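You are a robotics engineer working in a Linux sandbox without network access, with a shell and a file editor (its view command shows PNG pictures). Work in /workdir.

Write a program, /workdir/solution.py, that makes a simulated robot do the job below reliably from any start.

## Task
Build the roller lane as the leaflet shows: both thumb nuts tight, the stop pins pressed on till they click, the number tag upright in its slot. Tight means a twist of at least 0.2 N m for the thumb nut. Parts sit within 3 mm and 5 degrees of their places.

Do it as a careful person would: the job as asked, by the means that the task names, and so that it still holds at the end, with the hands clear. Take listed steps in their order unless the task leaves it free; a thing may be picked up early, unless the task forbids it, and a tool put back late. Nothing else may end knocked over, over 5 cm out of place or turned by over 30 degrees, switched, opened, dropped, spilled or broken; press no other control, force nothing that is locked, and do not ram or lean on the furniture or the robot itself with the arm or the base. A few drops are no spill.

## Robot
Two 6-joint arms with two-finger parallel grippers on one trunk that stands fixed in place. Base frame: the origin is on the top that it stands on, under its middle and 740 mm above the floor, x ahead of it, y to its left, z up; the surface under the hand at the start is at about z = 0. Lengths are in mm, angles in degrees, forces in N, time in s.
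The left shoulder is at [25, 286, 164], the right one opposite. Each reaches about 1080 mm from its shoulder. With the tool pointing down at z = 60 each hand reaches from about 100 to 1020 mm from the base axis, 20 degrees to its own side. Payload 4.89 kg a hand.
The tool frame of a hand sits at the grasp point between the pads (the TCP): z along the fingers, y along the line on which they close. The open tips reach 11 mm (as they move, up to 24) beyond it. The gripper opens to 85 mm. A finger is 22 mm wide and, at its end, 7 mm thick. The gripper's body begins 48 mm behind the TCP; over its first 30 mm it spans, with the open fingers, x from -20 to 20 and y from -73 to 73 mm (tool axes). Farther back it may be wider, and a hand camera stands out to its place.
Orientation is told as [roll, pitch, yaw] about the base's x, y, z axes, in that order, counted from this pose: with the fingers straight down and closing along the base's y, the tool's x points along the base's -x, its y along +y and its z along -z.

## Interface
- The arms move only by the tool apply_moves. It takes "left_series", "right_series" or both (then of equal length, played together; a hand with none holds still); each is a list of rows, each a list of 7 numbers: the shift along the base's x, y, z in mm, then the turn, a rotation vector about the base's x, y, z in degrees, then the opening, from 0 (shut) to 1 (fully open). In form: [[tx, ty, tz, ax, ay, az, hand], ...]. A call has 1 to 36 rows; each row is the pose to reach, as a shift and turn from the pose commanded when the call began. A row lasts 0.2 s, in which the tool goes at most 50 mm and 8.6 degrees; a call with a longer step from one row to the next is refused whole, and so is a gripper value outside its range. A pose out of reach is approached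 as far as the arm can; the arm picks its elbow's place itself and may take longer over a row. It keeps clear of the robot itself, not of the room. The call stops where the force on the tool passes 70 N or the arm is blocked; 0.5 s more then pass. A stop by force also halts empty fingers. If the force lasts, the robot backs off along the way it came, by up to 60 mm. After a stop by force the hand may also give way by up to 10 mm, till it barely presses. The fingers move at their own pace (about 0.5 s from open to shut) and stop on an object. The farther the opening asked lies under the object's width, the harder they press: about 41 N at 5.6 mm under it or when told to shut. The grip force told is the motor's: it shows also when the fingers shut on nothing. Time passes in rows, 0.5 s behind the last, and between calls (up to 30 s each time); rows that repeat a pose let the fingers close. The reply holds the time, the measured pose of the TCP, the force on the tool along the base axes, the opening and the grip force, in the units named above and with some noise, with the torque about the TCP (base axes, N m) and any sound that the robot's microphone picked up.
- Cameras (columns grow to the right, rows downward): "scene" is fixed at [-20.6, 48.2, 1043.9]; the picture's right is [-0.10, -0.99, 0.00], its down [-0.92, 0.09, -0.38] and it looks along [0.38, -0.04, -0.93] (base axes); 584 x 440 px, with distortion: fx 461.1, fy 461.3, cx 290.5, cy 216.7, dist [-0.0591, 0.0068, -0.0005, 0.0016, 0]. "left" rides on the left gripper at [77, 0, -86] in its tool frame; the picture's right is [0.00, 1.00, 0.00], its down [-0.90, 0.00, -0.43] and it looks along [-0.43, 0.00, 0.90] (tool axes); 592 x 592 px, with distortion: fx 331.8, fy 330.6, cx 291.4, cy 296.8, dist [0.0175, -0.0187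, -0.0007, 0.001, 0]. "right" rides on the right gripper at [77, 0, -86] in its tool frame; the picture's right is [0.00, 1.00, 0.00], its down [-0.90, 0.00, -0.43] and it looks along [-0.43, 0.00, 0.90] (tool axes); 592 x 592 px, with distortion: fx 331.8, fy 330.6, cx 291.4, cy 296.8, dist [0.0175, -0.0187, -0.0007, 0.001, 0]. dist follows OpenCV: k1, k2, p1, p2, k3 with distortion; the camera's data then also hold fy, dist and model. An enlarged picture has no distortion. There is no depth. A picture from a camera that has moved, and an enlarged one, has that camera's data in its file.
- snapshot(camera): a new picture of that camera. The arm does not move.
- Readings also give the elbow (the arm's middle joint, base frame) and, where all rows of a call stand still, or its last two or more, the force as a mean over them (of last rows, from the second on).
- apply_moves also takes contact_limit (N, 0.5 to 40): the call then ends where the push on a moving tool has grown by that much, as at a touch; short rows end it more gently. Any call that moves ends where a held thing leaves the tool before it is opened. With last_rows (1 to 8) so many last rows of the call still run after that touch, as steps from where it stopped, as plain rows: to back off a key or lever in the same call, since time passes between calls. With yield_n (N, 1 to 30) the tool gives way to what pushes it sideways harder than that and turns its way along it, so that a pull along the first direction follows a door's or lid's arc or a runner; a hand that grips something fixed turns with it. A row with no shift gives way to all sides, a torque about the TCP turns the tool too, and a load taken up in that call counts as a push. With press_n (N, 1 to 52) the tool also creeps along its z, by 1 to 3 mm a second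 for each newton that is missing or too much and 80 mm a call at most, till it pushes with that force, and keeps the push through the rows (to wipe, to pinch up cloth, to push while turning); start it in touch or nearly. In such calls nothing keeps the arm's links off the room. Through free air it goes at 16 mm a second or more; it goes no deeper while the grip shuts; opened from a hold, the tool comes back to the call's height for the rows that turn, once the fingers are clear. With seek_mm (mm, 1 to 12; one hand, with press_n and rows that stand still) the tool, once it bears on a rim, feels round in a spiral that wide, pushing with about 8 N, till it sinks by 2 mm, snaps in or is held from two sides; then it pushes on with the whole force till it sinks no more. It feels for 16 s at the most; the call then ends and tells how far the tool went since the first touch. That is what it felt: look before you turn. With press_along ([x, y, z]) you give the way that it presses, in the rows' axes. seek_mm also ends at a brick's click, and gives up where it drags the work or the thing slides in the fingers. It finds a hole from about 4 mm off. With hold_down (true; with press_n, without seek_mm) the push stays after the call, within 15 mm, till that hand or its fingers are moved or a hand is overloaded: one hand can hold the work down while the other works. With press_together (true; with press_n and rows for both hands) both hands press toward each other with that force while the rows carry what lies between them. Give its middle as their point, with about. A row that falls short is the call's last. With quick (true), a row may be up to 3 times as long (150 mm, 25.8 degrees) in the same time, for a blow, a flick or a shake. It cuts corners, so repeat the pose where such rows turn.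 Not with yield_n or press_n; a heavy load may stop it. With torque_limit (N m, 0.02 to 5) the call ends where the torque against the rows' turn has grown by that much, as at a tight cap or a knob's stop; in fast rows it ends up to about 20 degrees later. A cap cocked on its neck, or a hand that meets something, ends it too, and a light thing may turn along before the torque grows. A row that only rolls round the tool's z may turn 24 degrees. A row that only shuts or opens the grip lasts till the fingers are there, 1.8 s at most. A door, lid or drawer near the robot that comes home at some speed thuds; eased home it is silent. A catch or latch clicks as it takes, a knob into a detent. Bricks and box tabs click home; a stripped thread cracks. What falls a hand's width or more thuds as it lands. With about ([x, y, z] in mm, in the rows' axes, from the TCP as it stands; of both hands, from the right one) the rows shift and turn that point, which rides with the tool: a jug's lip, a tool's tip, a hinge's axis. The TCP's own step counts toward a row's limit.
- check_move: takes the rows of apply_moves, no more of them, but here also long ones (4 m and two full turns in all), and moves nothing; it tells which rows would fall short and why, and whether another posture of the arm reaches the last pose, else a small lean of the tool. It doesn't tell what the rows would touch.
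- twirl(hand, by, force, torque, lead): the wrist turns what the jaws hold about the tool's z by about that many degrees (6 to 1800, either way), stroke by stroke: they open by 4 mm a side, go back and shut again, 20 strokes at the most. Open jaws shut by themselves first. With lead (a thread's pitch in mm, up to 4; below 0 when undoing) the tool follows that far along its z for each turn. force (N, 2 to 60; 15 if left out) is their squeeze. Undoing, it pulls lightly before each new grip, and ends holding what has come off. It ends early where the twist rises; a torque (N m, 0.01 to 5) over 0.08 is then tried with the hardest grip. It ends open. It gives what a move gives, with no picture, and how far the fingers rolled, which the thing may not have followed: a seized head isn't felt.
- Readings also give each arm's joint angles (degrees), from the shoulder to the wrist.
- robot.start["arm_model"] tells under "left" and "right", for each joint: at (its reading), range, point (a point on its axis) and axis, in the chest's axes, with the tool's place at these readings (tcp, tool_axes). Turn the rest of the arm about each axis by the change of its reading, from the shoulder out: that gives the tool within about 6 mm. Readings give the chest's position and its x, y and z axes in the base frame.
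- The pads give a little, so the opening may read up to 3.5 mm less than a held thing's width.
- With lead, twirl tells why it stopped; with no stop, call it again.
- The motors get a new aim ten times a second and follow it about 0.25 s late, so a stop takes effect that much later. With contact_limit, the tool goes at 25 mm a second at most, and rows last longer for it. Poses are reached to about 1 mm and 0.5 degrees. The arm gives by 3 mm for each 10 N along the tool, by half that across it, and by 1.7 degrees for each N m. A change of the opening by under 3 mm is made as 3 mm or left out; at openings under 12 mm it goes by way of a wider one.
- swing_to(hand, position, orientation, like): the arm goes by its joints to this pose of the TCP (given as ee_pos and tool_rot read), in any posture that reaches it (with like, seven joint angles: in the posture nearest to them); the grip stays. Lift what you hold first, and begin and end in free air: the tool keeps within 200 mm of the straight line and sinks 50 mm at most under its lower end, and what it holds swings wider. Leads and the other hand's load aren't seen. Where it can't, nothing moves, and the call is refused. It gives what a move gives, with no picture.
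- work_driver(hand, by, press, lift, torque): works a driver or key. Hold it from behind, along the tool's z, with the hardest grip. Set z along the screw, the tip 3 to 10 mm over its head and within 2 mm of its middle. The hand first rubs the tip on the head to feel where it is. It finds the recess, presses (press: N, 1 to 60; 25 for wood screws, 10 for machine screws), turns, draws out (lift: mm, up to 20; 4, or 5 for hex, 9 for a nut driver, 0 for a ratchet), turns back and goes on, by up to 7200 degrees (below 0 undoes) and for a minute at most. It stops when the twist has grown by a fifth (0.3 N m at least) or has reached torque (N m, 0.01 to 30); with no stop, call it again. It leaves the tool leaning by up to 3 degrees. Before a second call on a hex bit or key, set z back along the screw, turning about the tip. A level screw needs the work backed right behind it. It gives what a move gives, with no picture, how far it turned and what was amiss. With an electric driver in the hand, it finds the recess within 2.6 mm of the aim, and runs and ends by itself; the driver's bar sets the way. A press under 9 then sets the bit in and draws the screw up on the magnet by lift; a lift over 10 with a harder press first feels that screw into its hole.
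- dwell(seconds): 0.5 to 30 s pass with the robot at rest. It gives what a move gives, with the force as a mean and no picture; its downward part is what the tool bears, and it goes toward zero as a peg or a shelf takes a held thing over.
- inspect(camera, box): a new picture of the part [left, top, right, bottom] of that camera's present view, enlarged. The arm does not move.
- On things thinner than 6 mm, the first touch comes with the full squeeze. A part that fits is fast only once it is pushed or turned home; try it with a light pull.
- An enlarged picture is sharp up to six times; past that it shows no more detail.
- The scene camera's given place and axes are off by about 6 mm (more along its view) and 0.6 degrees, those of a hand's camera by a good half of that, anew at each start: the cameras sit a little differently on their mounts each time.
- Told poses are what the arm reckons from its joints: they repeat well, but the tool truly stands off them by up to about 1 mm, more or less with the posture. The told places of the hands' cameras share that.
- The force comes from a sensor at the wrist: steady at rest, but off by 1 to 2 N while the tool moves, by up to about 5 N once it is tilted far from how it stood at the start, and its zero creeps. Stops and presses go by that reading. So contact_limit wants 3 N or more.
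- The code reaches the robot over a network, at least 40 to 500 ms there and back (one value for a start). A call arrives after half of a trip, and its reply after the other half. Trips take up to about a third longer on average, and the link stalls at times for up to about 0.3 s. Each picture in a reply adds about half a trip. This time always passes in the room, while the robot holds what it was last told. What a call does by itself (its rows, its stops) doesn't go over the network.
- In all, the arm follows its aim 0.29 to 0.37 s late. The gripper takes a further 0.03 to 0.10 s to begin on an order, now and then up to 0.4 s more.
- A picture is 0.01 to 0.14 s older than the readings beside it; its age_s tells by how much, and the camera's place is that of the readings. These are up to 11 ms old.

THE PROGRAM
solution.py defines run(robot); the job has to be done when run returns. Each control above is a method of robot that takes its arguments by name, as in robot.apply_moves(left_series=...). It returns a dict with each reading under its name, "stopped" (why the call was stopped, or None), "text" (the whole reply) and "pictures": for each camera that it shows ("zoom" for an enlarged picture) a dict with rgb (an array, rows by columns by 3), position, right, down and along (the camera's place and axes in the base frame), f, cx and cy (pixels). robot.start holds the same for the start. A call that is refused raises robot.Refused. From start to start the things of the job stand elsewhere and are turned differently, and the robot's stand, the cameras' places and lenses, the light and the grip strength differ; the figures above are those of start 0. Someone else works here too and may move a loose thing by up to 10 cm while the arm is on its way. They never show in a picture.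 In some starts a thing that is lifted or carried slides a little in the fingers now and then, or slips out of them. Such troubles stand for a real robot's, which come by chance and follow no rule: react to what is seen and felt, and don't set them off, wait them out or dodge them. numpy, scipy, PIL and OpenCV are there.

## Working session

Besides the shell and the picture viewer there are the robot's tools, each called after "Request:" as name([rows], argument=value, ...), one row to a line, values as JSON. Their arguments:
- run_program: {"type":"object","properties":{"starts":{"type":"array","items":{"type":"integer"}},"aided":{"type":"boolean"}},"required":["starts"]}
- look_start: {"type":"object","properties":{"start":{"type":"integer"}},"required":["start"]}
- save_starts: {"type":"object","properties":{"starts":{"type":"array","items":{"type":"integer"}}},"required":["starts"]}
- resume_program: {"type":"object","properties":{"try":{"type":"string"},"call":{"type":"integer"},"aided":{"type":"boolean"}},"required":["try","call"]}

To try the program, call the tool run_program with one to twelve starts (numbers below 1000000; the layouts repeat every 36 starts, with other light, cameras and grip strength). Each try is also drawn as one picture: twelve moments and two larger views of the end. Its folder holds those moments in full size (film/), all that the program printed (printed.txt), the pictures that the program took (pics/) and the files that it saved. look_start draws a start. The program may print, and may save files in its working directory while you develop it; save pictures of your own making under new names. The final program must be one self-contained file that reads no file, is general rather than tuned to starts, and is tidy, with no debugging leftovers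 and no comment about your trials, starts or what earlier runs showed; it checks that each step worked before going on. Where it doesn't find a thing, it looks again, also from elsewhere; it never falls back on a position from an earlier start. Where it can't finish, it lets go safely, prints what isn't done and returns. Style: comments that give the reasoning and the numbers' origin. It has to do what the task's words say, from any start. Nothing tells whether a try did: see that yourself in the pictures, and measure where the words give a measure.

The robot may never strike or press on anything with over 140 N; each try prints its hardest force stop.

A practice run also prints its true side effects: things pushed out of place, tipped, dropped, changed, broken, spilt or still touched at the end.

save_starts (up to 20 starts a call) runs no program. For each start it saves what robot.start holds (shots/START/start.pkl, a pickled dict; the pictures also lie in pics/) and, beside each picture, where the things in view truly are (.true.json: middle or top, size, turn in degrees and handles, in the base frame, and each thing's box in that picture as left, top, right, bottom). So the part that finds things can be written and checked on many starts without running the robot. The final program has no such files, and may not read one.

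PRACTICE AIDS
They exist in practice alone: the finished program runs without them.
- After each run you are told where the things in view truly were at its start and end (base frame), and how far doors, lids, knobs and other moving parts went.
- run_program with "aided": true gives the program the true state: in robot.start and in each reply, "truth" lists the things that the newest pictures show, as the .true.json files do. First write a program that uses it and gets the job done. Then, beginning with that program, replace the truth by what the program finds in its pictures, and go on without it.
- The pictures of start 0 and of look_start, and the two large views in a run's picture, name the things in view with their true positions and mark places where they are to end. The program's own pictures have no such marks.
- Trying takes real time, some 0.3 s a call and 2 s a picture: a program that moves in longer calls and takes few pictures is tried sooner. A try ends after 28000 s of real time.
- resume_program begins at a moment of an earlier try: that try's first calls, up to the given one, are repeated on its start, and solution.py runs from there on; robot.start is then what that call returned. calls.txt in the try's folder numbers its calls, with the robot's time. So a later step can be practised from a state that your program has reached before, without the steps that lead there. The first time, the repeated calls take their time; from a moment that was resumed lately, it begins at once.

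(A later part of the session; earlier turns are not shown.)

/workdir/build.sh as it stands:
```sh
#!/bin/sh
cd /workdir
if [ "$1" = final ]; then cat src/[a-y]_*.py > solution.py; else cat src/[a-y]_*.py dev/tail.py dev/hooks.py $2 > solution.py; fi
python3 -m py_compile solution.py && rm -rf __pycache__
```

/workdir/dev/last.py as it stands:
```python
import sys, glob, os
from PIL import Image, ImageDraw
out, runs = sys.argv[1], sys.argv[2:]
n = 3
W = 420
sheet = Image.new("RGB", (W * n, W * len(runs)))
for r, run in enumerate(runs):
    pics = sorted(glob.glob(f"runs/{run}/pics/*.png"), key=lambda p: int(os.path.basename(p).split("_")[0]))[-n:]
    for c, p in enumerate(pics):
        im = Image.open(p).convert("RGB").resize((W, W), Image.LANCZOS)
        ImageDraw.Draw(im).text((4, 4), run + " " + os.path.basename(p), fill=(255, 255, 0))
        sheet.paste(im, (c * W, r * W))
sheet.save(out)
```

View /workdir/tmp/l1.png

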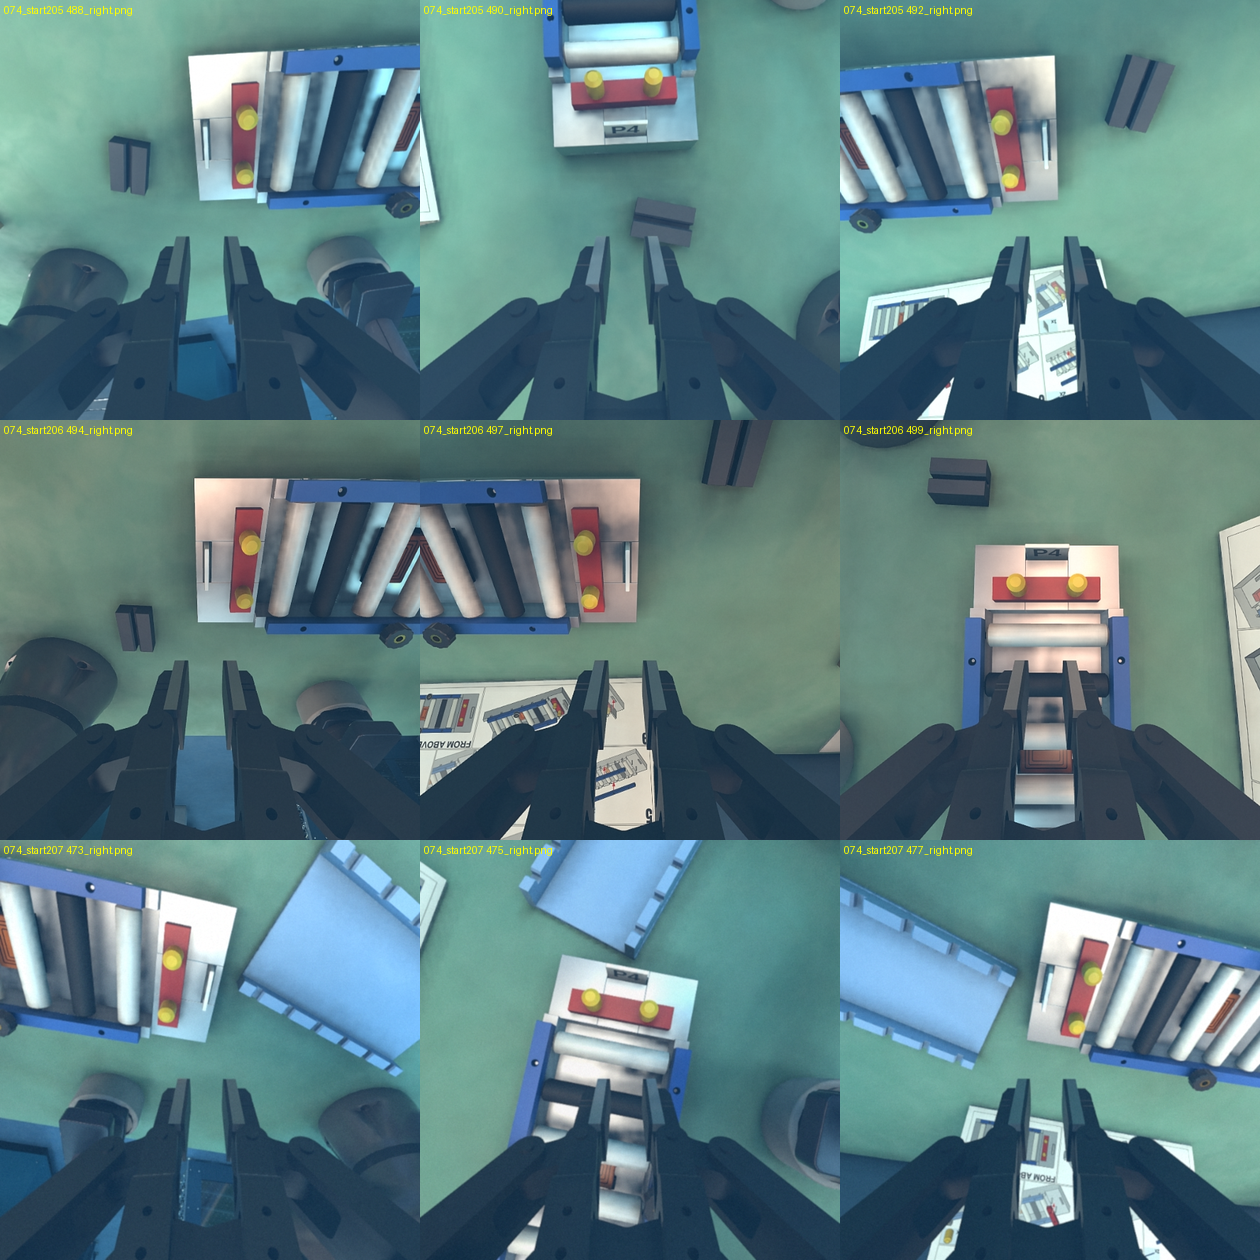

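View /workdir/tmp/l2.png

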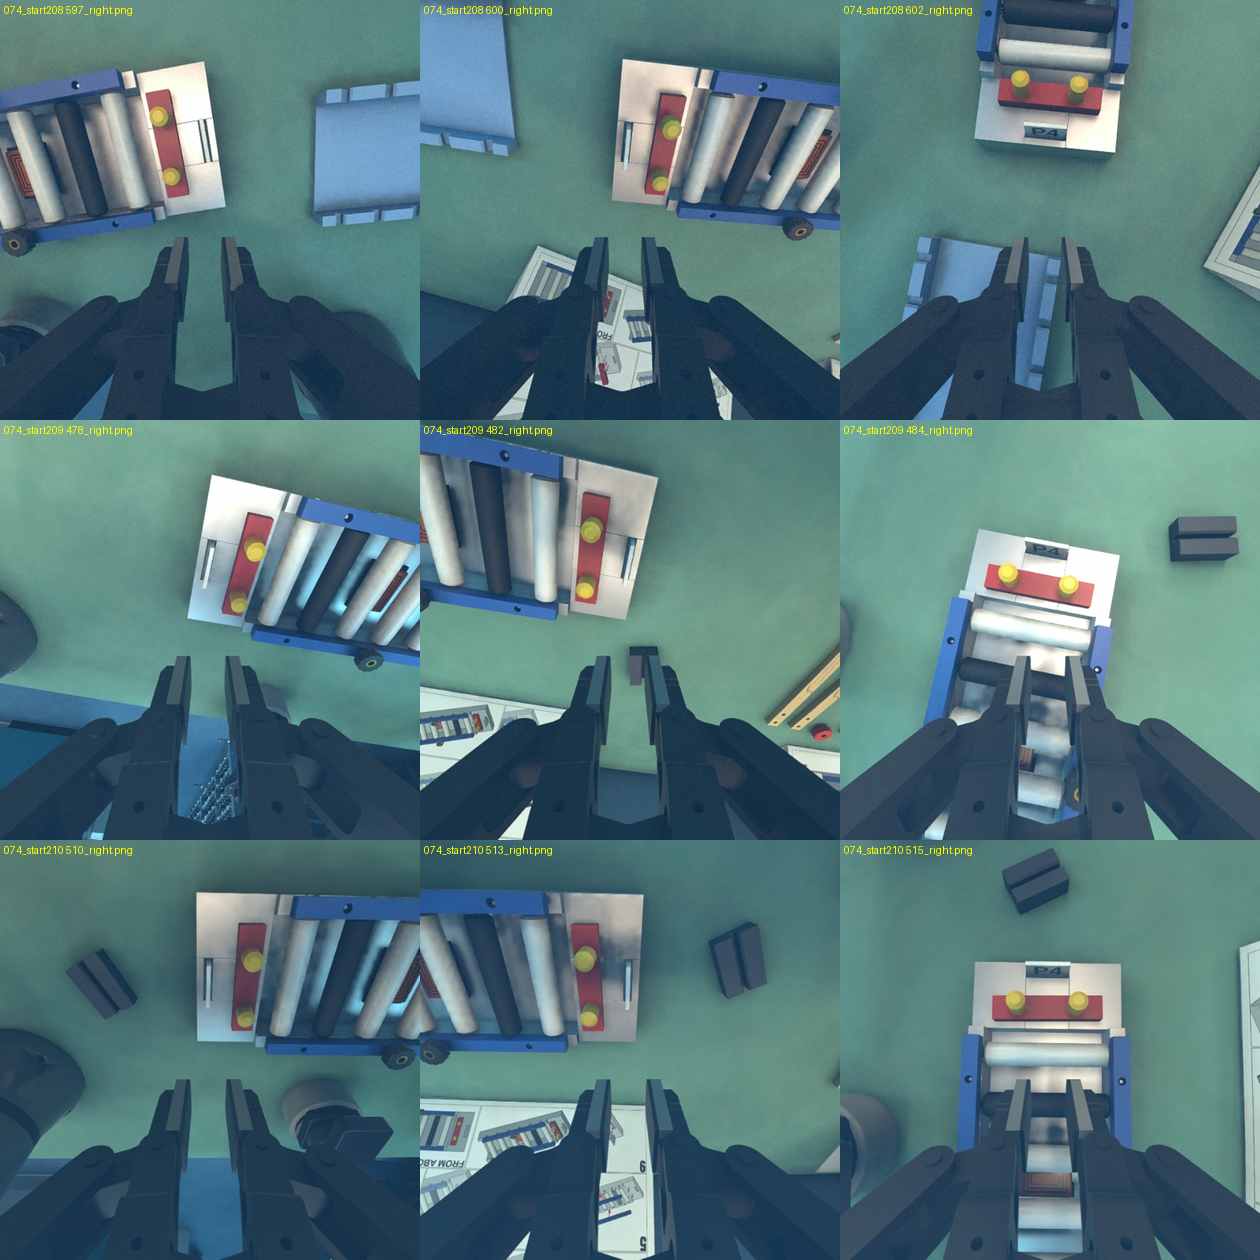

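Request:
run_program(starts=[211,212,213,214,215,216])

```text
start 211: the program ran to its end; ended at 1095 s after 499 calls; force stops 0; side effects: none; picture: runs/075_start211/film.png
truly, at the start (base frame, mm): lane frame middle [302.0, -3.0, 33.0], turned -91.0 degrees; tag reader middle [151.0, 39.0, 8.0], turned 178.0 degrees; lane roller middle [385.0, -248.0, 24.0], turned -102.0 degrees; brake roller middle [350.0, -412.0, 24.0], turned -102.0 degrees; lane roller middle [376.0, -289.0, 24.0], turned -102.0 degrees; lane roller middle [368.0, -330.0, 24.0], turned -102.0 degrees; lane roller middle [359.0, -371.0, 24.0], turned -102.0 degrees; lane roller middle [342.0, -453.0, 24.0], turned -102.0 degrees; guide rail middle [429.0, 30.0, 7.0], turned -89.0 degrees; guide rail middle [461.0, -20.0, 7.0], turned -89.0 degrees; stop bar middle [170.0, 320.0, 6.0], turned -27.0 degrees; number tag middle [349.0, 239.0, 24.0], turned 0.0 degrees; thumb nut middle [530.0, 341.0, 9.0], turned 90.0 degrees; stop pin middle [106.0, 152.0, 11.0], turned -28.0 degrees; thumb nut middle [372.0, 307.0, 9.0], turned -98.0 degrees; stop pin middle [228.0, 327.0, 11.0], turned -175.0 degrees
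truly, at the end (base frame, mm): lane frame middle [302.0, -4.0, 33.0], turned -91.0 degrees; tag reader middle [301.0, -31.0, 15.0], turned 89.0 degrees; lane roller middle [301.0, -146.0, 35.0], turned -91.0 degrees; brake roller middle [301.0, 38.0, 35.0], turned -90.0 degrees; lane roller middle [300.0, -100.0, 35.0], turned -91.0 degrees; lane roller middle [302.0, -8.0, 35.0], turned -91.0 degrees; lane roller middle [301.0, -54.0, 35.0], turned -91.0 degrees; lane roller middle [303.0, 84.0, 35.0], turned -91.0 degrees; guide rail middle [238.0, -30.0, 47.0], turned -91.0 degrees; guide rail middle [365.0, -31.0, 47.0], turned -91.0 degrees; stop bar middle [303.0, 128.0, 36.0], turned -91.0 degrees; number tag middle [304.0, 163.0, 34.0], turned -1.0 degrees; thumb nut middle [365.0, -32.0, 62.0], turned 113.0 degrees; stop pin middle [277.0, 127.0, 53.0], turned -50.0 degrees; thumb nut middle [237.0, -30.0, 62.0], turned -83.0 degrees; stop pin middle [329.0, 127.0, 53.0], turned 162.0 degrees
The lane is built.

start 212: the program ran to its end; ended at 1197 s after 454 calls; force stops 0; side effects: none; picture: runs/075_start212/film.png
truly, at the start (base frame, mm): lane frame middle [238.0, -309.0, 33.0], turned -82.0 degrees; tag reader middle [560.0, 46.0, 8.0], turned 20.0 degrees; lane roller middle [292.0, -578.0, 24.0], turned -114.0 degrees; brake roller middle [224.0, -731.0, 24.0], turned -114.0 degrees; lane roller middle [275.0, -616.0, 24.0], turned -114.0 degrees; lane roller middle [258.0, -654.0, 24.0], turned -114.0 degrees; lane roller middle [241.0, -693.0, 24.0], turned -114.0 degrees; lane roller middle [207.0, -769.0, 24.0], turned -114.0 degrees; guide rail middle [403.0, -352.0, 7.0], turned -88.0 degrees; guide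 rail middle [444.0, -229.0, 7.0], turned -89.0 degrees; stop bar middle [313.0, -4.0, 6.0], turned 31.0 degrees; number tag middle [386.0, -150.0, 24.0], turned -5.0 degrees; thumb nut middle [413.0, -24.0, 9.0], turned -76.0 degrees; stop pin middle [192.0, 67.0, 11.0], turned 6.0 degrees; thumb nut middle [449.0, 24.0, 9.0], turned -107.0 degrees; stop pin middle [251.0, -52.0, 11.0], turned 35.0 degrees
truly, at the end (base frame, mm): lane frame middle [238.0, -309.0, 33.0], turned -82.0 degrees; tag reader middle [242.0, -337.0, 15.0], turned -82.0 degrees; lane roller middle [259.0, -450.0, 35.0], turned -82.0 degrees; brake roller middle [232.0, -267.0, 35.0], turned -82.0 degrees; lane roller middle [252.0, -404.0, 35.0], turned -82.0 degrees; lane roller middle [245.0, -359.0, 35.0], turned -82.0 degrees; lane roller middle [238.0, -313.0, 35.0], turned -82.0 degrees; lane roller middle [226.0, -222.0, 35.0], turned -82.0 degrees; guide rail middle [178.0, -345.0, 47.0], turned -82.0 degrees; guide rail middle [305.0, -327.0, 47.0], turned -82.0 degrees; stop bar middle [219.0, -180.0, 36.0], turned 99.0 degrees; number tag middle [214.0, -145.0, 34.0], turned 8.0 degrees; thumb nut middle [305.0, -327.0, 62.0], turned -56.0 degrees; stop pin middle [194.0, -184.0, 53.0], turned -6.0 degrees; thumb nut middle [179.0, -345.0, 62.0], turned 157.0 degrees; stop pin middle [245.0, -176.0, 53.0], turned 3.0 degrees
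tag reader: the fingers shut to 0 mm
The lane is built.

start 213: the program ran to its end; ended at 1212 s after 510 calls; force stops 0; side effects: none; picture: runs/075_start213/film.png
truly, at the start (base frame, mm): lane frame middle [289.0, -38.0, 33.0], turned -92.0 degrees; tag reader middle [219.0, 288.0, 8.0], turned -154.0 degrees; lane roller middle [321.0, -279.0, 24.0], turned -84.0 degrees; brake roller middle [338.0, -446.0, 24.0], turned -84.0 degrees; lane roller middle [325.0, -321.0, 24.0], turned -84.0 degrees; lane roller middle [330.0, -362.0, 24.0], turned -84.0 degrees; lane roller middle [334.0, -404.0, 24.0], turned -84.0 degrees; lane roller middle [343.0, -488.0, 24.0], turned -84.0 degrees; guide rail middle [415.0, -45.0, 7.0], turned -88.0 degrees; guide rail middle [490.0, -86.0, 7.0], turned 94.0 degrees; stop bar middle [472.0, 149.0, 6.0], turned 148.0 degrees; number tag middle [331.0, 197.0, 24.0], turned 3.0 degrees; thumb nut middle [310.0, 283.0, 9.0], turned -97.0 degrees; stop pin middle [472.0, 225.0, 11.0], turned 98.0 degrees; thumb nut middle [230.0, 224.0, 9.0], turned -177.0 degrees; stop pin middle [397.0, 150.0, 11.0], turned -7.0 degrees
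truly, at the end (base frame, mm): lane frame middle [288.0, -39.0, 33.0], turned -92.0 degrees; tag reader middle [286.0, -67.0, 15.0], turned 88.0 degrees; lane roller middle [289.0, -43.0, 35.0], turned -92.0 degrees; brake roller middle [289.0, 3.0, 35.0], turned -92.0 degrees; lane roller middle [287.0, -89.0, 35.0], turned -92.0 degrees; lane roller middle [285.0, -135.0, 35.0], turned -92.0 degrees; lane roller middle [284.0, -181.0, 35.0], turned -92.0 degrees; lane roller middle [291.0, 48.0, 35.0], turned 88.0 degrees; guide rail middle [223.0, -64.0, 47.0], turned -92.0 degrees; guide rail middle [351.0, -68.0, 47.0], turned 88.0 degrees; stop bar middle [293.0, 91.0, 36.0], turned 88.0 degrees; number tag middle [293.0, 128.0, 34.0], turned -2.0 degrees; thumb nut middle [223.0, -64.0, 62.0], turned -80.0 degrees; stop pin middle [266.0, 92.0, 53.0], turned 115.0 degrees; thumb nut middle [351.0, -69.0, 62.0], turned -168.0 degrees; stop pin middle [318.0, 91.0, 53.0], turned -14.0 degrees
lane roller: it slipped out of the fingers
lane roller: it slipped out of the fingers
lane roller: it slipped out of the fingers
guide rail: it slipped out of the fingers
The lane is built.

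start 214: the program ran to its end; ended at 1000 s after 430 calls; force stops 0; side effects: none; picture: runs/075_start214/film.png
truly, at the start (base frame, mm): lane frame middle [305.0, -61.0, 33.0], turned -89.0 degrees; tag reader middle [530.0, 262.0, 8.0], turned 176.0 degrees; lane roller middle [294.0, -291.0, 24.0], turned -87.0 degrees; brake roller middle [304.0, -458.0, 24.0], turned -87.0 degrees; lane roller middle [297.0, -333.0, 24.0], turned -87.0 degrees; lane roller middle [299.0, -375.0, 24.0], turned -87.0 degrees; lane roller middle [301.0, -416.0, 24.0], turned -87.0 degrees; lane roller middle [306.0, -500.0, 24.0], turned -87.0 degrees; guide rail middle [407.0, -73.0, 7.0], turned -88.0 degrees; guide rail middle [477.0, -50.0, 7.0], turned -92.0 degrees; stop bar middle [440.0, 308.0, 6.0], turned 180.0 degrees; number tag middle [320.0, 202.0, 24.0], turned -24.0 degrees; thumb nut middle [172.0, -19.0, 9.0], turned 45.0 degrees; stop pin middle [247.0, 248.0, 11.0], turned -151.0 degrees; thumb nut middle [196.0, 65.0, 9.0], turned 176.0 degrees; stop pin middle [492.0, 190.0, 11.0], turned -85.0 degrees
truly, at the end (base frame, mm): lane frame middle [304.0, -61.0, 33.0], turned -89.0 degrees; tag reader middle [303.0, -89.0, 15.0], turned 91.0 degrees; lane roller middle [304.0, -66.0, 35.0], turned -89.0 degrees; brake roller middle [303.0, -20.0, 35.0], turned -89.0 degrees; lane roller middle [305.0, -111.0, 35.0], turned -89.0 degrees; lane roller middle [306.0, -157.0, 35.0], turned -89.0 degrees; lane roller middle [307.0, -204.0, 35.0], turned -89.0 degrees; lane roller middle [302.0, 27.0, 35.0], turned -89.0 degrees; guide rail middle [368.0, -88.0, 47.0], turned -89.0 degrees; guide rail middle [241.0, -89.0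, 47.0], turned -89.0 degrees; stop bar middle [302.0, 69.0, 36.0], turned 91.0 degrees; number tag middle [301.0, 105.0, 34.0], turned 0.0 degrees; thumb nut middle [240.0, -90.0, 62.0], turned 56.0 degrees; stop pin middle [328.0, 70.0, 53.0], turned -158.0 degrees; thumb nut middle [368.0, -87.0, 62.0], turned -152.0 degrees; stop pin middle [276.0, 69.0, 53.0], turned -84.0 degrees
The lane is built.

start 215: the program ran to its end; ended at 1030 s after 426 calls; force stops 0; side effects: none; picture: runs/075_start215/film.png
truly, at the start (base frame, mm): lane frame middle [182.0, 106.0, 33.0], turned -103.0 degrees; tag reader middle [350.0, 69.0, 8.0], turned -40.0 degrees; lane roller middle [434.0, -147.0, 24.0], turned -95.0 degrees; brake roller middle [420.0, -314.0, 24.0], turned -95.0 degrees; lane roller middle [430.0, -189.0, 24.0], turned -95.0 degrees; lane roller middle [427.0, -231.0, 24.0], turned -95.0 degrees; lane roller middle [424.0, -272.0, 24.0], turned -95.0 degrees; lane roller middle [417.0, -356.0, 24.0], turned -95.0 degrees; guide rail middle [417.0, 73.0, 7.0], turned -85.0 degrees; guide rail middle [471.0, 33.0, 7.0], turned -91.0 degrees; stop bar middle [479.0, 433.0, 6.0], turned -1.0 degrees; number tag middle [225.0, 361.0, 24.0], turned 16.0 degrees; thumb nut middle [368.0, 459.0, 9.0], turned 80.0 degrees; stop pin middle [433.0, 232.0, 11.0], turned 30.0 degrees; thumb nut middle [566.0, 486.0, 9.0], turned 121.0 degrees; stop pin middle [199.0, 429.0, 11.0], turned -155.0 degrees
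truly, at the end (base frame, mm): lane frame middle [181.0, 107.0, 33.0], turned -104.0 degrees; tag reader middle [174.0, 80.0, 15.0], turned -104.0 degrees; lane roller middle [148.0, -32.0, 35.0], turned -104.0 degrees; brake roller middle [191.0, 147.0, 35.0], turned -104.0 degrees; lane roller middle [158.0, 13.0, 35.0], turned -104.0 degrees; lane roller middle [169.0, 57.0, 35.0], turned -104.0 degrees; lane roller middle [180.0, 102.0, 35.0], turned -103.0 degrees; lane roller middle [202.0, 192.0, 35.0], turned -104.0 degrees; guide rail middle [112.0, 96.0, 47.0], turned -104.0 degrees; guide rail middle [237.0, 66.0, 47.0], turned -104.0 degrees; stop bar middle [212.0, 234.0, 36.0], turned -103.0 degrees; number tag middle [220.0, 269.0, 34.0], turned 166.0 degrees; thumb nut middle [112.0, 95.0, 62.0], turned 27.0 degrees; stop pin middle [186.0, 240.0, 53.0], turned 40.0 degrees; thumb nut middle [236.0, 65.0, 62.0], turned 101.0 degrees; stop pin middle [237.0, 227.0, 53.0], turned 84.0 degrees
The lane is built.

start 216: the program ran to its end; ended at 980 s after 412 calls; force stops 0; side effects: none; picture: runs/075_start216/film.png
truly, at the start (base frame, mm): lane frame middle [250.0, -63.0, 33.0], turned -88.0 degrees; tag reader middle [83.0, 128.0, 8.0], turned -38.0 degrees; lane roller middle [245.0, -309.0, 24.0], turned -63.0 degrees; brake roller middle [320.0, -459.0, 24.0], turned -63.0 degrees; lane roller middle [264.0, -346.0, 24.0], turned -63.0 degrees; lane roller middle [282.0, -384.0, 24.0], turned -63.0 degrees; lane roller middle [301.0, -421.0, 24.0], turned -63.0 degrees; lane roller middle [339.0, -496.0, 24.0], turned -63.0 degrees; guide rail middle [376.0, 35.0, 7.0], turned -90.0 degrees; guide rail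 middle [411.0, -4.0, 7.0], turned -90.0 degrees; stop bar middle [454.0, 244.0, 6.0], turned -116.0 degrees; number tag middle [267.0, 175.0, 24.0], turned -2.0 degrees; thumb nut middle [407.0, 332.0, 9.0], turned -124.0 degrees; stop pin middle [232.0, 302.0, 11.0], turned 123.0 degrees; thumb nut middle [341.0, 269.0, 9.0], turned 39.0 degrees; stop pin middle [334.0, 167.0, 11.0], turned 50.0 degrees
truly, at the end (base frame, mm): lane frame middle [250.0, -63.0, 33.0], turned -88.0 degrees; tag reader middle [250.0, -90.0, 15.0], turned -88.0 degrees; lane roller middle [252.0, -113.0, 35.0], turned 92.0 degrees; brake roller middle [248.0, -21.0, 35.0], turned -88.0 degrees; lane roller middle [249.0, -68.0, 35.0], turned -88.0 degrees; lane roller middle [253.0, -159.0, 35.0], turned -88.0 degrees; lane roller middle [255.0, -205.0, 35.0], turned -88.0 degrees; lane roller middle [247.0, 25.0, 35.0], turned -88.0 degrees; guide rail middle [187.0, -92.0, 47.0], turned -88.0 degrees; guide rail middle [315.0, -88.0, 47.0], turned -88.0 degrees; stop bar middle [245.0, 68.0, 36.0], turned 92.0 degrees; number tag middle [245.0, 103.0, 34.0], turned 3.0 degrees; thumb nut middle [315.0, -88.0, 62.0], turned -123.0 degrees; stop pin middle [272.0, 68.0, 53.0], turned 83.0 degrees; thumb nut middle [187.0, -93.0, 62.0], turned 57.0 degrees; stop pin middle [220.0, 67.0, 53.0], turned 43.0 degrees
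The lane is built.
```

```bash
cd /workdir && cat > tmp/end211.txt <<'E'
211: lane frame middle [302.0, -4.0, 33.0], turned -91.0 degrees; tag reader middle [301.0, -31.0, 15.0], turned 89.0 degrees; lane roller middle [301.0, -146.0, 35.0], turned -91.0 degrees; brake roller middle [301.0, 38.0, 35.0], turned -90.0 degrees; lane roller middle [300.0, -100.0, 35.0], turned -91.0 degrees; lane roller middle [302.0, -8.0, 35.0], turned -91.0 degrees; lane roller middle [301.0, -54.0, 35.0], turned -91.0 degrees; lane roller middle [303.0, 84.0, 35.0], turned -91.0 degrees; guide rail middle [238.0, -30.0, 47.0], turned -91.0 degrees; guide rail middle [365.0, -31.0, 47.0], turned -91.0 degrees; stop bar middle [303.0, 128.0, 36.0], turned -91.0 degrees; number tag middle [304.0, 163.0, 34.0], turned -1.0 degrees; thumb nut middle [365.0, -32.0, 62.0], turned 113.0 degrees; stop pin middle [277.0, 127.0, 53.0], turned -50.0 degrees; thumb nut middle [237.0, -30.0, 62.0], turned -83.0 degrees; stop pin middle [329.0, 127.0, 53.0], turned 162.0 degrees
212: lane frame middle [238.0, -309.0, 33.0], turned -82.0 degrees; tag reader middle [242.0, -337.0, 15.0], turned -82.0 degrees; lane roller middle [259.0, -450.0, 35.0], turned -82.0 degrees; brake roller middle [232.0, -267.0, 35.0], turned -82.0 degrees; lane roller middle [252.0, -404.0, 35.0], turned -82.0 degrees; lane roller middle [245.0, -359.0, 35.0], turned -82.0 degrees; lane roller middle [238.0, -313.0, 35.0], turned -82.0 degrees; lane roller middle [226.0, -222.0, 35.0], turned -82.0 degrees; guide rail middle [178.0, -345.0, 47.0], turned -82.0 degrees; guide rail middle [305.0, -327.0, 47.0], turned -82.0 degrees; stop bar middle [219.0, -180.0, 36.0], turned 99.0 degrees; number tag middle [214.0, -145.0,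 34.0], turned 8.0 degrees; thumb nut middle [305.0, -327.0, 62.0], turned -56.0 degrees; stop pin middle [194.0, -184.0, 53.0], turned -6.0 degrees; thumb nut middle [179.0, -345.0, 62.0], turned 157.0 degrees; stop pin middle [245.0, -176.0, 53.0], turned 3.0 degrees
213: lane frame middle [288.0, -39.0, 33.0], turned -92.0 degrees; tag reader middle [286.0, -67.0, 15.0], turned 88.0 degrees; lane roller middle [289.0, -43.0, 35.0], turned -92.0 degrees; brake roller middle [289.0, 3.0, 35.0], turned -92.0 degrees; lane roller middle [287.0, -89.0, 35.0], turned -92.0 degrees; lane roller middle [285.0, -135.0, 35.0], turned -92.0 degrees; lane roller middle [284.0, -181.0, 35.0], turned -92.0 degrees; lane roller middle [291.0, 48.0, 35.0], turned 88.0 degrees; guide rail middle [223.0, -64.0, 47.0], turned -92.0 degrees; guide rail middle [351.0, -68.0, 47.0], turned 88.0 degrees; stop bar middle [293.0, 91.0, 36.0], turned 88.0 degrees; number tag middle [293.0, 128.0, 34.0], turned -2.0 degrees; thumb nut middle [223.0, -64.0, 62.0], turned -80.0 degrees; stop pin middle [266.0, 92.0, 53.0], turned 115.0 degrees; thumb nut middle [351.0, -69.0, 62.0], turned -168.0 degrees; stop pin middle [318.0, 91.0, 53.0], turned -14.0 degrees
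214: lane frame middle [304.0, -61.0, 33.0], turned -89.0 degrees; tag reader middle [303.0, -89.0, 15.0], turned 91.0 degrees; lane roller middle [304.0, -66.0, 35.0], turned -89.0 degrees; brake roller middle [303.0, -20.0, 35.0], turned -89.0 degrees; lane roller middle [305.0, -111.0, 35.0], turned -89.0 degrees; lane roller middle [306.0, -157.0, 35.0], turned -89.0 degrees; lane roller middle [307.0, -204.0, 35.0], turned -89.0 degrees; lane roller middle [302.0, 27.0, 35.0], turned -89.0 degrees; guide rail middle [368.0, -88.0, 47.0], turned -89.0 degrees; guide rail middle [241.0, -89.0, 47.0], turned -89.0 degrees; stop bar middle [302.0, 69.0, 36.0], turned 91.0 degrees; number tag middle [301.0, 105.0, 34.0], turned 0.0 degrees; thumb nut middle [240.0, -90.0, 62.0], turned 56.0 degrees; stop pin middle [328.0, 70.0, 53.0], turned -158.0 degrees; thumb nut middle [368.0, -87.0, 62.0], turned -152.0 degrees; stop pin middle [276.0, 69.0, 53.0], turned -84.0 degrees
215: lane frame middle [181.0, 107.0, 33.0], turned -104.0 degrees; tag reader middle [174.0, 80.0, 15.0], turned -104.0 degrees; lane roller middle [148.0, -32.0, 35.0], turned -104.0 degrees; brake roller middle [191.0, 147.0, 35.0], turned -104.0 degrees; lane roller middle [158.0, 13.0, 35.0], turned -104.0 degrees; lane roller middle [169.0, 57.0, 35.0], turned -104.0 degrees; lane roller middle [180.0, 102.0, 35.0], turned -103.0 degrees; lane roller middle [202.0, 192.0, 35.0], turned -104.0 degrees; guide rail middle [112.0, 96.0, 47.0], turned -104.0 degrees; guide rail middle [237.0, 66.0, 47.0], turned -104.0 degrees; stop bar middle [212.0, 234.0, 36.0], turned -103.0 degrees; number tag middle [220.0, 269.0, 34.0], turned 166.0 degrees; thumb nut middle [112.0, 95.0, 62.0], turned 27.0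 degrees; stop pin middle [186.0, 240.0, 53.0], turned 40.0 degrees; thumb nut middle [236.0, 65.0, 62.0], turned 101.0 degrees; stop pin middle [237.0, 227.0, 53.0], turned 84.0 degrees
216: lane frame middle [250.0, -63.0, 33.0], turned -88.0 degrees; tag reader middle [250.0, -90.0, 15.0], turned -88.0 degrees; lane roller middle [252.0, -113.0, 35.0], turned 92.0 degrees; brake roller middle [248.0, -21.0, 35.0], turned -88.0 degrees; lane roller middle [249.0, -68.0, 35.0], turned -88.0 degrees; lane roller middle [253.0, -159.0, 35.0], turned -88.0 degrees; lane roller middle [255.0, -205.0, 35.0], turned -88.0 degrees; lane roller middle [247.0, 25.0, 35.0], turned -88.0 degrees; guide rail middle [187.0, -92.0, 47.0], turned -88.0 degrees; guide rail middle [315.0, -88.0, 47.0], turned -88.0 degrees; stop bar middle [245.0, 68.0, 36.0], turned 92.0 degrees; number tag middle [245.0, 103.0, 34.0], turned 3.0 degrees; thumb nut middle [315.0, -88.0, 62.0], turned -123.0 degrees; stop pin middle [272.0, 68.0, 53.0], turned 83.0 degrees; thumb nut middle [187.0, -93.0, 62.0], turned 57.0 degrees; stop pin middle [220.0, 67.0, 53.0], turned 43.0 degrees
E
python3 dev/endcheck.py tmp/end211.txt; python3 dev/last.py tmp/l1.png 075_start211 075_start212 075_start213; python3 dev/last.py tmp/l2.png 075_start214 075_start215 075_start216; grep -nE "open\(|pickle|truth|start [0-9]|trial|debug|TODO" solution.py; sed -n 1,45p solution.py
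```

```text
211 15 parts; worst 1.1 mm brake roller ; worst turn 0.6
212 15 parts; worst 0.9 mm tag reader ; worst turn 0.8
213 15 parts; worst 1.4 mm tag reader ; worst turn 0.2
214 15 parts; worst 1.4 mm tag reader ; worst turn 1.0
215 15 parts; worst 1.0 mm guide rail ; worst turn 0.6
216 15 parts; worst 1.3 mm lane roller ; worst turn 1.1
"""Builds the roller lane as its leaflet shows.

The steps, in order: the tag reader into its pocket, the brake roller and five lane rollers into
the notches, both guide rails onto their pegs, both thumb nuts screwed tight, the stop bar onto its
posts, both stop pins pressed on till they click, and the number tag into its slot.

The hands' cameras first survey the table, for the parts and for what is in the way, and are then
calibrated on the frame. One arm works at a time. For each part the program
  1. chooses an arm and a grip that reach both the part and its place,
  2. measures the part again just before it takes it, since someone may have moved it,
  3. measures the part in the fingers, where it may have slid, and the frame in one picture,
  4. lowers it by touch, and tightens it or presses it on where that is asked for,
  5. lets go and looks whether it sits in its place.
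A part that isn't where it should be is searched for, stood up if it has fallen or drawn aside if it
lies against something, and fitted anew.
"""

import copy
import itertools
from dataclasses import dataclass

import cv2
import numpy as np
from scipy.spatial.transform import Rotation

# ----------------------------------------------------------------------------------------------
# Poses. A pose is a 4 x 4 matrix; lengths are in mm and angles in degrees throughout.
# ----------------------------------------------------------------------------------------------

EX, EY, EZ = np.eye(3)


class Trouble(Exception):
    """Something didn't work out; the message tells what was seen or felt."""


class Hopeless(Trouble):
    """Trying again is of no use."""


def rot(vector):
    return Rotation.from_rotvec(np.radians(vector)).as_matrix()


def rotvec(matrix):
```

View /workdir/tmp/l1.png

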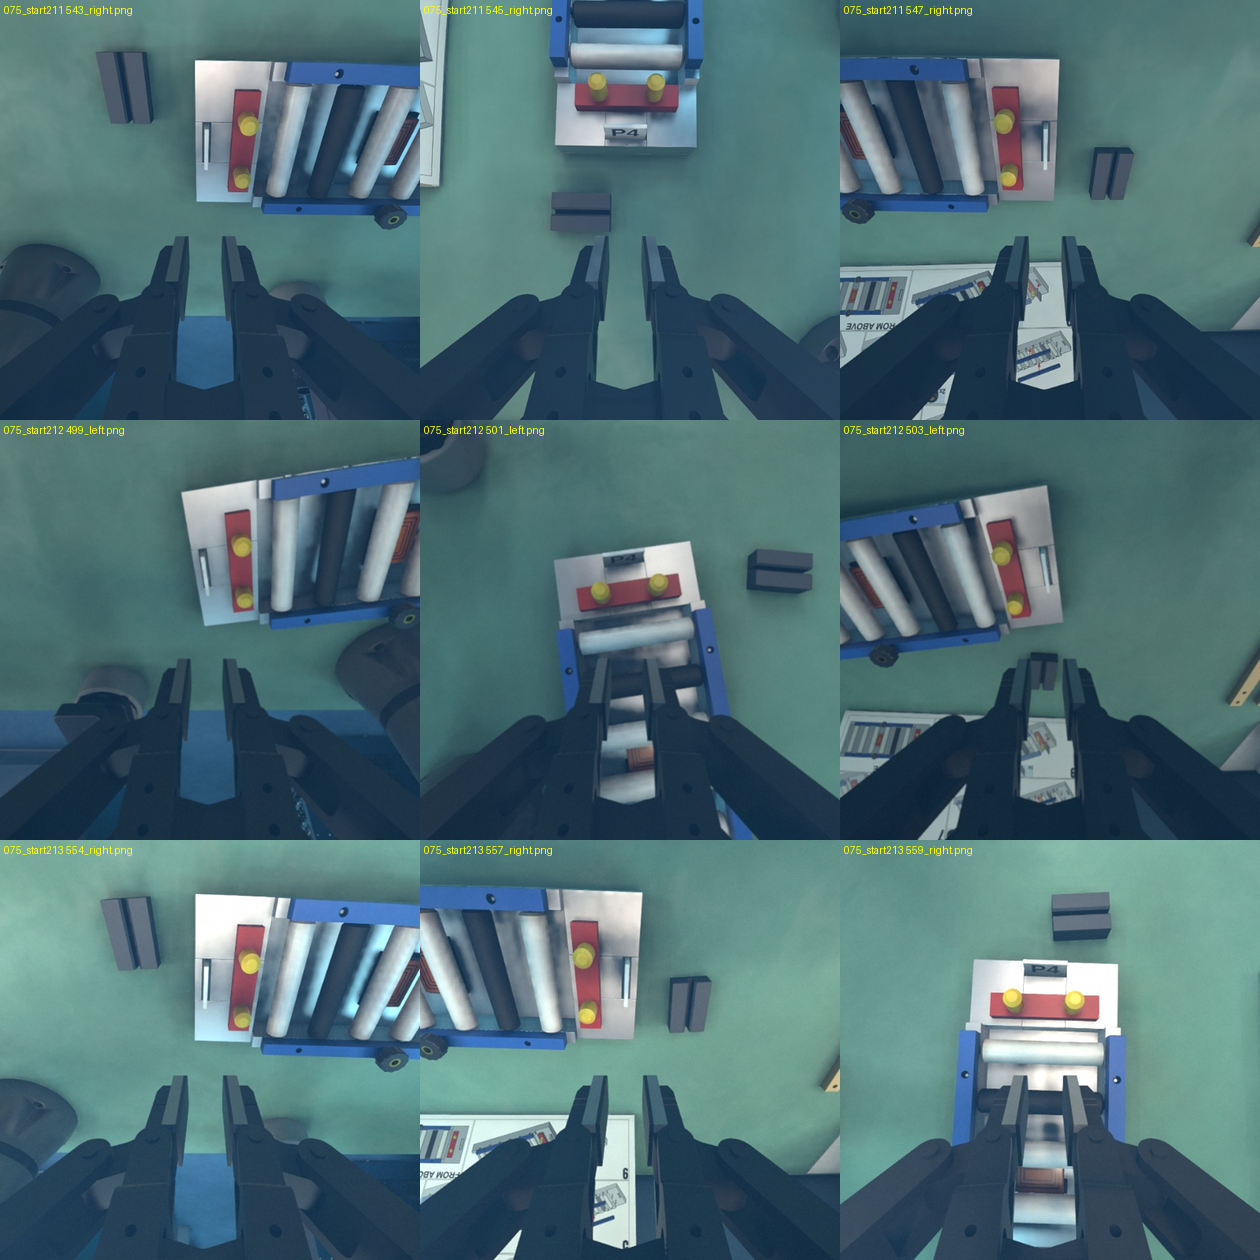

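View /workdir/tmp/l2.png

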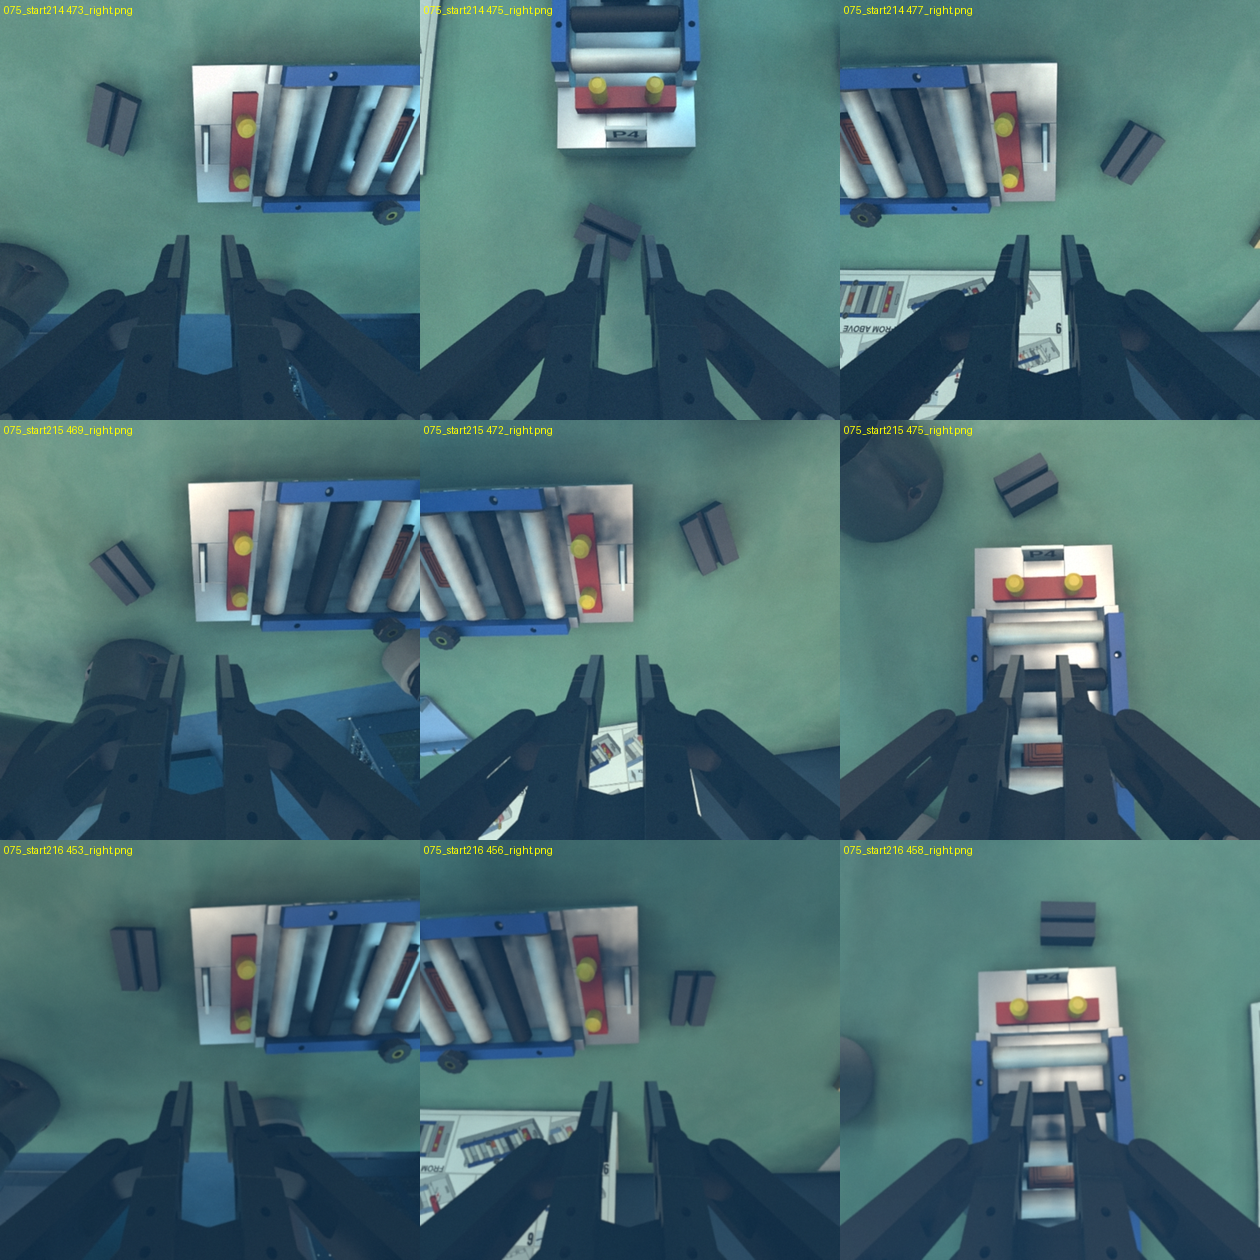

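```bash
cd /workdir && cp solution.py tmp/solution_final_v12.py && ./build.sh x dev/x19.py
```

```text
(no output)
```

Request:
run_program(starts=[13,21], aided=true)

```text
start 13: the program ran to its end; ended at 693 s after 233 calls; force stops 0; side effects: none; picture: runs/076_start13/film.png
truly, at the start (base frame, mm): lane frame middle [312.0, 39.0, 33.0], turned -91.0 degrees; tag reader middle [596.0, 285.0, 8.0], turned -73.0 degrees; lane roller middle [366.0, -240.0, 24.0], turned -88.0 degrees; brake roller middle [372.0, -408.0, 24.0], turned -88.0 degrees; lane roller middle [368.0, -282.0, 24.0], turned -88.0 degrees; lane roller middle [369.0, -324.0, 24.0], turned -88.0 degrees; lane roller middle [371.0, -366.0, 24.0], turned -88.0 degrees; lane roller middle [374.0, -450.0, 24.0], turned -88.0 degrees; guide rail middle [425.0, 24.0, 7.0], turned -91.0 degrees; guide rail middle [464.0, -52.0, 7.0], turned -90.0 degrees; stop bar middle [357.0, 272.0, 6.0], turned 96.0 degrees; number tag middle [216.0, 302.0, 24.0], turned -13.0 degrees; thumb nut middle [415.0, 355.0, 9.0], turned 179.0 degrees; stop pin middle [455.0, 237.0, 11.0], turned 15.0 degrees; thumb nut middle [121.0, 111.0, 9.0], turned 70.0 degrees; stop pin middle [502.0, 324.0, 11.0], turned 15.0 degrees
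truly, at the end (base frame, mm): lane frame middle [312.0, 39.0, 33.0], turned -91.0 degrees; tag reader middle [311.0, 11.0, 15.0], turned -91.0 degrees; lane roller middle [366.0, -240.0, 24.0], turned -88.0 degrees; brake roller middle [372.0, -408.0, 24.0], turned -88.0 degrees; lane roller middle [368.0, -282.0, 24.0], turned -88.0 degrees; lane roller middle [369.0, -324.0, 24.0], turned -88.0 degrees; lane roller middle [371.0, -366.0, 24.0], turned -88.0 degrees; lane roller middle [374.0, -450.0, 24.0], turned -88.0 degrees; guide rail middle [425.0, 24.0, 7.0], turned -91.0 degrees; guide rail middle [464.0, -52.0, 7.0], turned -90.0 degrees; stop bar middle [357.0, 272.0, 6.0], turned 96.0 degrees; number tag middle [216.0, 302.0, 24.0], turned -13.0 degrees; thumb nut middle [355.0, 137.0, 16.0], turned -76.0 degrees; stop pin middle [265.0, 141.0, 18.0], turned -12.0 degrees; thumb nut middle [121.0, 111.0, 9.0], turned 70.0 degrees; stop pin middle [502.0, 324.0, 11.0], turned 15.0 degrees
staging failed the fingers shut to 0 mm
found thumb nut [355. 136.  14.] up [-0. -0.  1.] [([355.0, 137.0, 16.0], 0), ([121.0, 111.0, 9.0], 0)] #21
   dragged
   dragged
   no plan
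found tag reader [284. 128.  15.] up [-0.  0.  1.] [([284.0, 128.0, 15.0], 0)] #35
   fitted [([311.0, 11.0, 15.0], 0)] #44
found stop pin [266. 141.  17.] up [ 0. -0.  1.] [([265.0, 141.0, 18.0], 0), ([502.0, 324.0, 11.0], 0)] #50
   dragged
   dragged
   dragged
   no plan

start 21: the program ran to its end; ended at 754 s after 256 calls; force stops 0; side effects: none; picture: runs/076_start21/film.png
truly, at the start (base frame, mm): lane frame middle [248.0, -74.0, 33.0], turned -97.0 degrees; tag reader middle [342.0, 199.0, 8.0], turned -155.0 degrees; lane roller middle [338.0, -330.0, 24.0], turned -99.0 degrees; brake roller middle [313.0, -496.0, 24.0], turned -99.0 degrees; lane roller middle [332.0, -372.0, 24.0], turned -99.0 degrees; lane roller middle [326.0, -413.0, 24.0], turned -99.0 degrees; lane roller middle [319.0, -455.0, 24.0], turned -99.0 degrees; lane roller middle [306.0, -538.0, 24.0], turned -99.0 degrees; guide rail middle [366.0, -70.0, 7.0], turned -91.0 degrees; guide rail middle [403.0, -40.0, 7.0], turned -91.0 degrees; stop bar middle [405.0, 353.0, 6.0], turned -139.0 degrees; number tag middle [153.0, 167.0, 24.0], turned 8.0 degrees; thumb nut middle [328.0, 296.0, 9.0], turned 91.0 degrees; stop pin middle [129.0, 101.0, 11.0], turned -92.0 degrees; thumb nut middle [39.0, 183.0, 9.0], turned -40.0 degrees; stop pin middle [419.0, 144.0, 11.0], turned -43.0 degrees
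truly, at the end (base frame, mm): lane frame middle [248.0, -74.0, 33.0], turned -97.0 degrees; tag reader middle [244.0, -101.0, 15.0], turned 83.0 degrees; lane roller middle [338.0, -330.0, 24.0], turned -99.0 degrees; brake roller middle [313.0, -496.0, 24.0], turned -99.0 degrees; lane roller middle [332.0, -372.0, 24.0], turned -99.0 degrees; lane roller middle [326.0, -413.0, 24.0], turned -99.0 degrees; lane roller middle [319.0, -455.0, 24.0], turned -99.0 degrees; lane roller middle [306.0, -538.0, 24.0], turned -99.0 degrees; guide rail middle [366.0, -70.0, 7.0], turned -91.0 degrees; guide rail middle [403.0, -40.0, 7.0], turned -91.0 degrees; stop bar middle [405.0, 353.0, 6.0], turned -139.0 degrees; number tag middle [153.0, 167.0, 24.0], turned 8.0 degrees; thumb nut middle [303.0, 16.0, 16.0], turned 10.0 degrees; stop pin middle [129.0, 101.0, 11.0], turned -92.0 degrees; thumb nut middle [39.0, 183.0, 9.0], turned -40.0 degrees; stop pin middle [230.0, 32.0, 18.0], turned -77.0 degrees
found tag reader [221.  15.  14.] up [-0. -0.  1.] [([222.0, 14.0, 15.0], 0)] #17
   fitted [([245.0, -102.0, 15.0], 0)] #26
found thumb nut [302.  15.  14.] up [-0.09 -0.12  0.99] [([303.0, 16.0, 16.0], 0), ([39.0, 183.0, 9.0], 0)] #32
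   no plan
found tag reader [235.  18.  14.] up [0.02 0.09 1.  ] [([235.0, 18.0, 15.0], 0)] #38
   fitted [([244.0, -101.0, 15.0], 0)] #51
found stop pin [216.  33.  17.] up [ 0. -0.  1.] [([129.0, 101.0, 11.0], 0), ([216.0, 33.0, 18.0], 0)] #57
   dragged
staging failed the fingers didn't get down beside it
```

```bash
cd /workdir && ./build.sh final && cmp solution.py tmp/solution_final_v12.py && echo "final restored"; for d in runs/076_*; do echo $d; grep -E "drag|TROUBLE|Traceback|Error|choose" $d/notes.txt | cut -c1-130; done
```

```text
final restored
runs/076_start13
  [31 96s] choose ===== tag reader right cost 4.38 tilt 30  
  [41 119s] pick TROUBLE the fingers shut to 0 mm
  [48 136s] choose ===== thumb nut right cost 3.05 tilt 0 135.0 
  [77 214s] drag [-14.     0.17   0.  ]
  [90 264s] drag [ -4.09 -13.39   0.  ]
  [97 280s] choose ===== tag reader right cost 2.96 tilt 10  
  [122 352s] choose ===== tag reader right cost -4.63 tilt 0  TABLE [287.28 114.3    7.82]
  [129 388s] drag [  2.82 -13.71  -0.  ]
  [135 399s] choose ===== tag reader right cost 3.44 tilt 0  TABLE [400.  400.   -0.3]
  [149 449s] choose ===== tag reader right cost 2.38 tilt 0  
  [167 478s] choose ===== stop pin right cost 2.47 tilt 0  
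  [197 551s] drag [13.93 -1.37  0.  ]
  [211 598s] drag [13.98 -0.8   0.  ]
  [223 637s] drag [13.98  0.81  0.  ]
runs/076_start21
  [30 93s] choose ===== tag reader right cost 2.37 tilt 0  
  [54 144s] choose ===== tag reader right cost -4.6 tilt 0  TABLE [235.31  12.77   7.49]
  [61 183s] drag [13.85 -2.04 -0.  ]
  [68 200s] choose ===== tag reader right cost 5.49 tilt 0  TABLE [320.  200.   -0.3]
  [82 246s] choose ===== tag reader right cost 2.52 tilt 0  
  [100 277s] choose ===== thumb nut right cost 3.04 tilt 0 135.0 
  [124 328s] choose ===== tag reader right cost 4.43 tilt 35  TABLE [360.  240.   -0.3]
  [148 410s] choose ===== tag reader right cost -4.64 tilt 6  TABLE [235.16   4.28   7.14]
  [155 452s] drag [  0.85 -13.97  -0.34]
  [161 463s] choose ===== tag reader right cost -4.64 tilt 0  TABLE [236.33   4.33   7.73]
  [169 500s] drag [  1.24 -13.94   0.  ]
  [175 512s] choose ===== tag reader right cost 3.91 tilt 0  TABLE [320.  200.   -0.3]
  [189 565s] choose ===== tag reader right cost 2.4 tilt 0  
  [207 596s] choose ===== stop pin right cost 2.46 tilt 0  
  [238 679s] drag [13.98 -0.8   0.  ]
  [253 741s] pick TROUBLE the fingers didn't get down beside it
```

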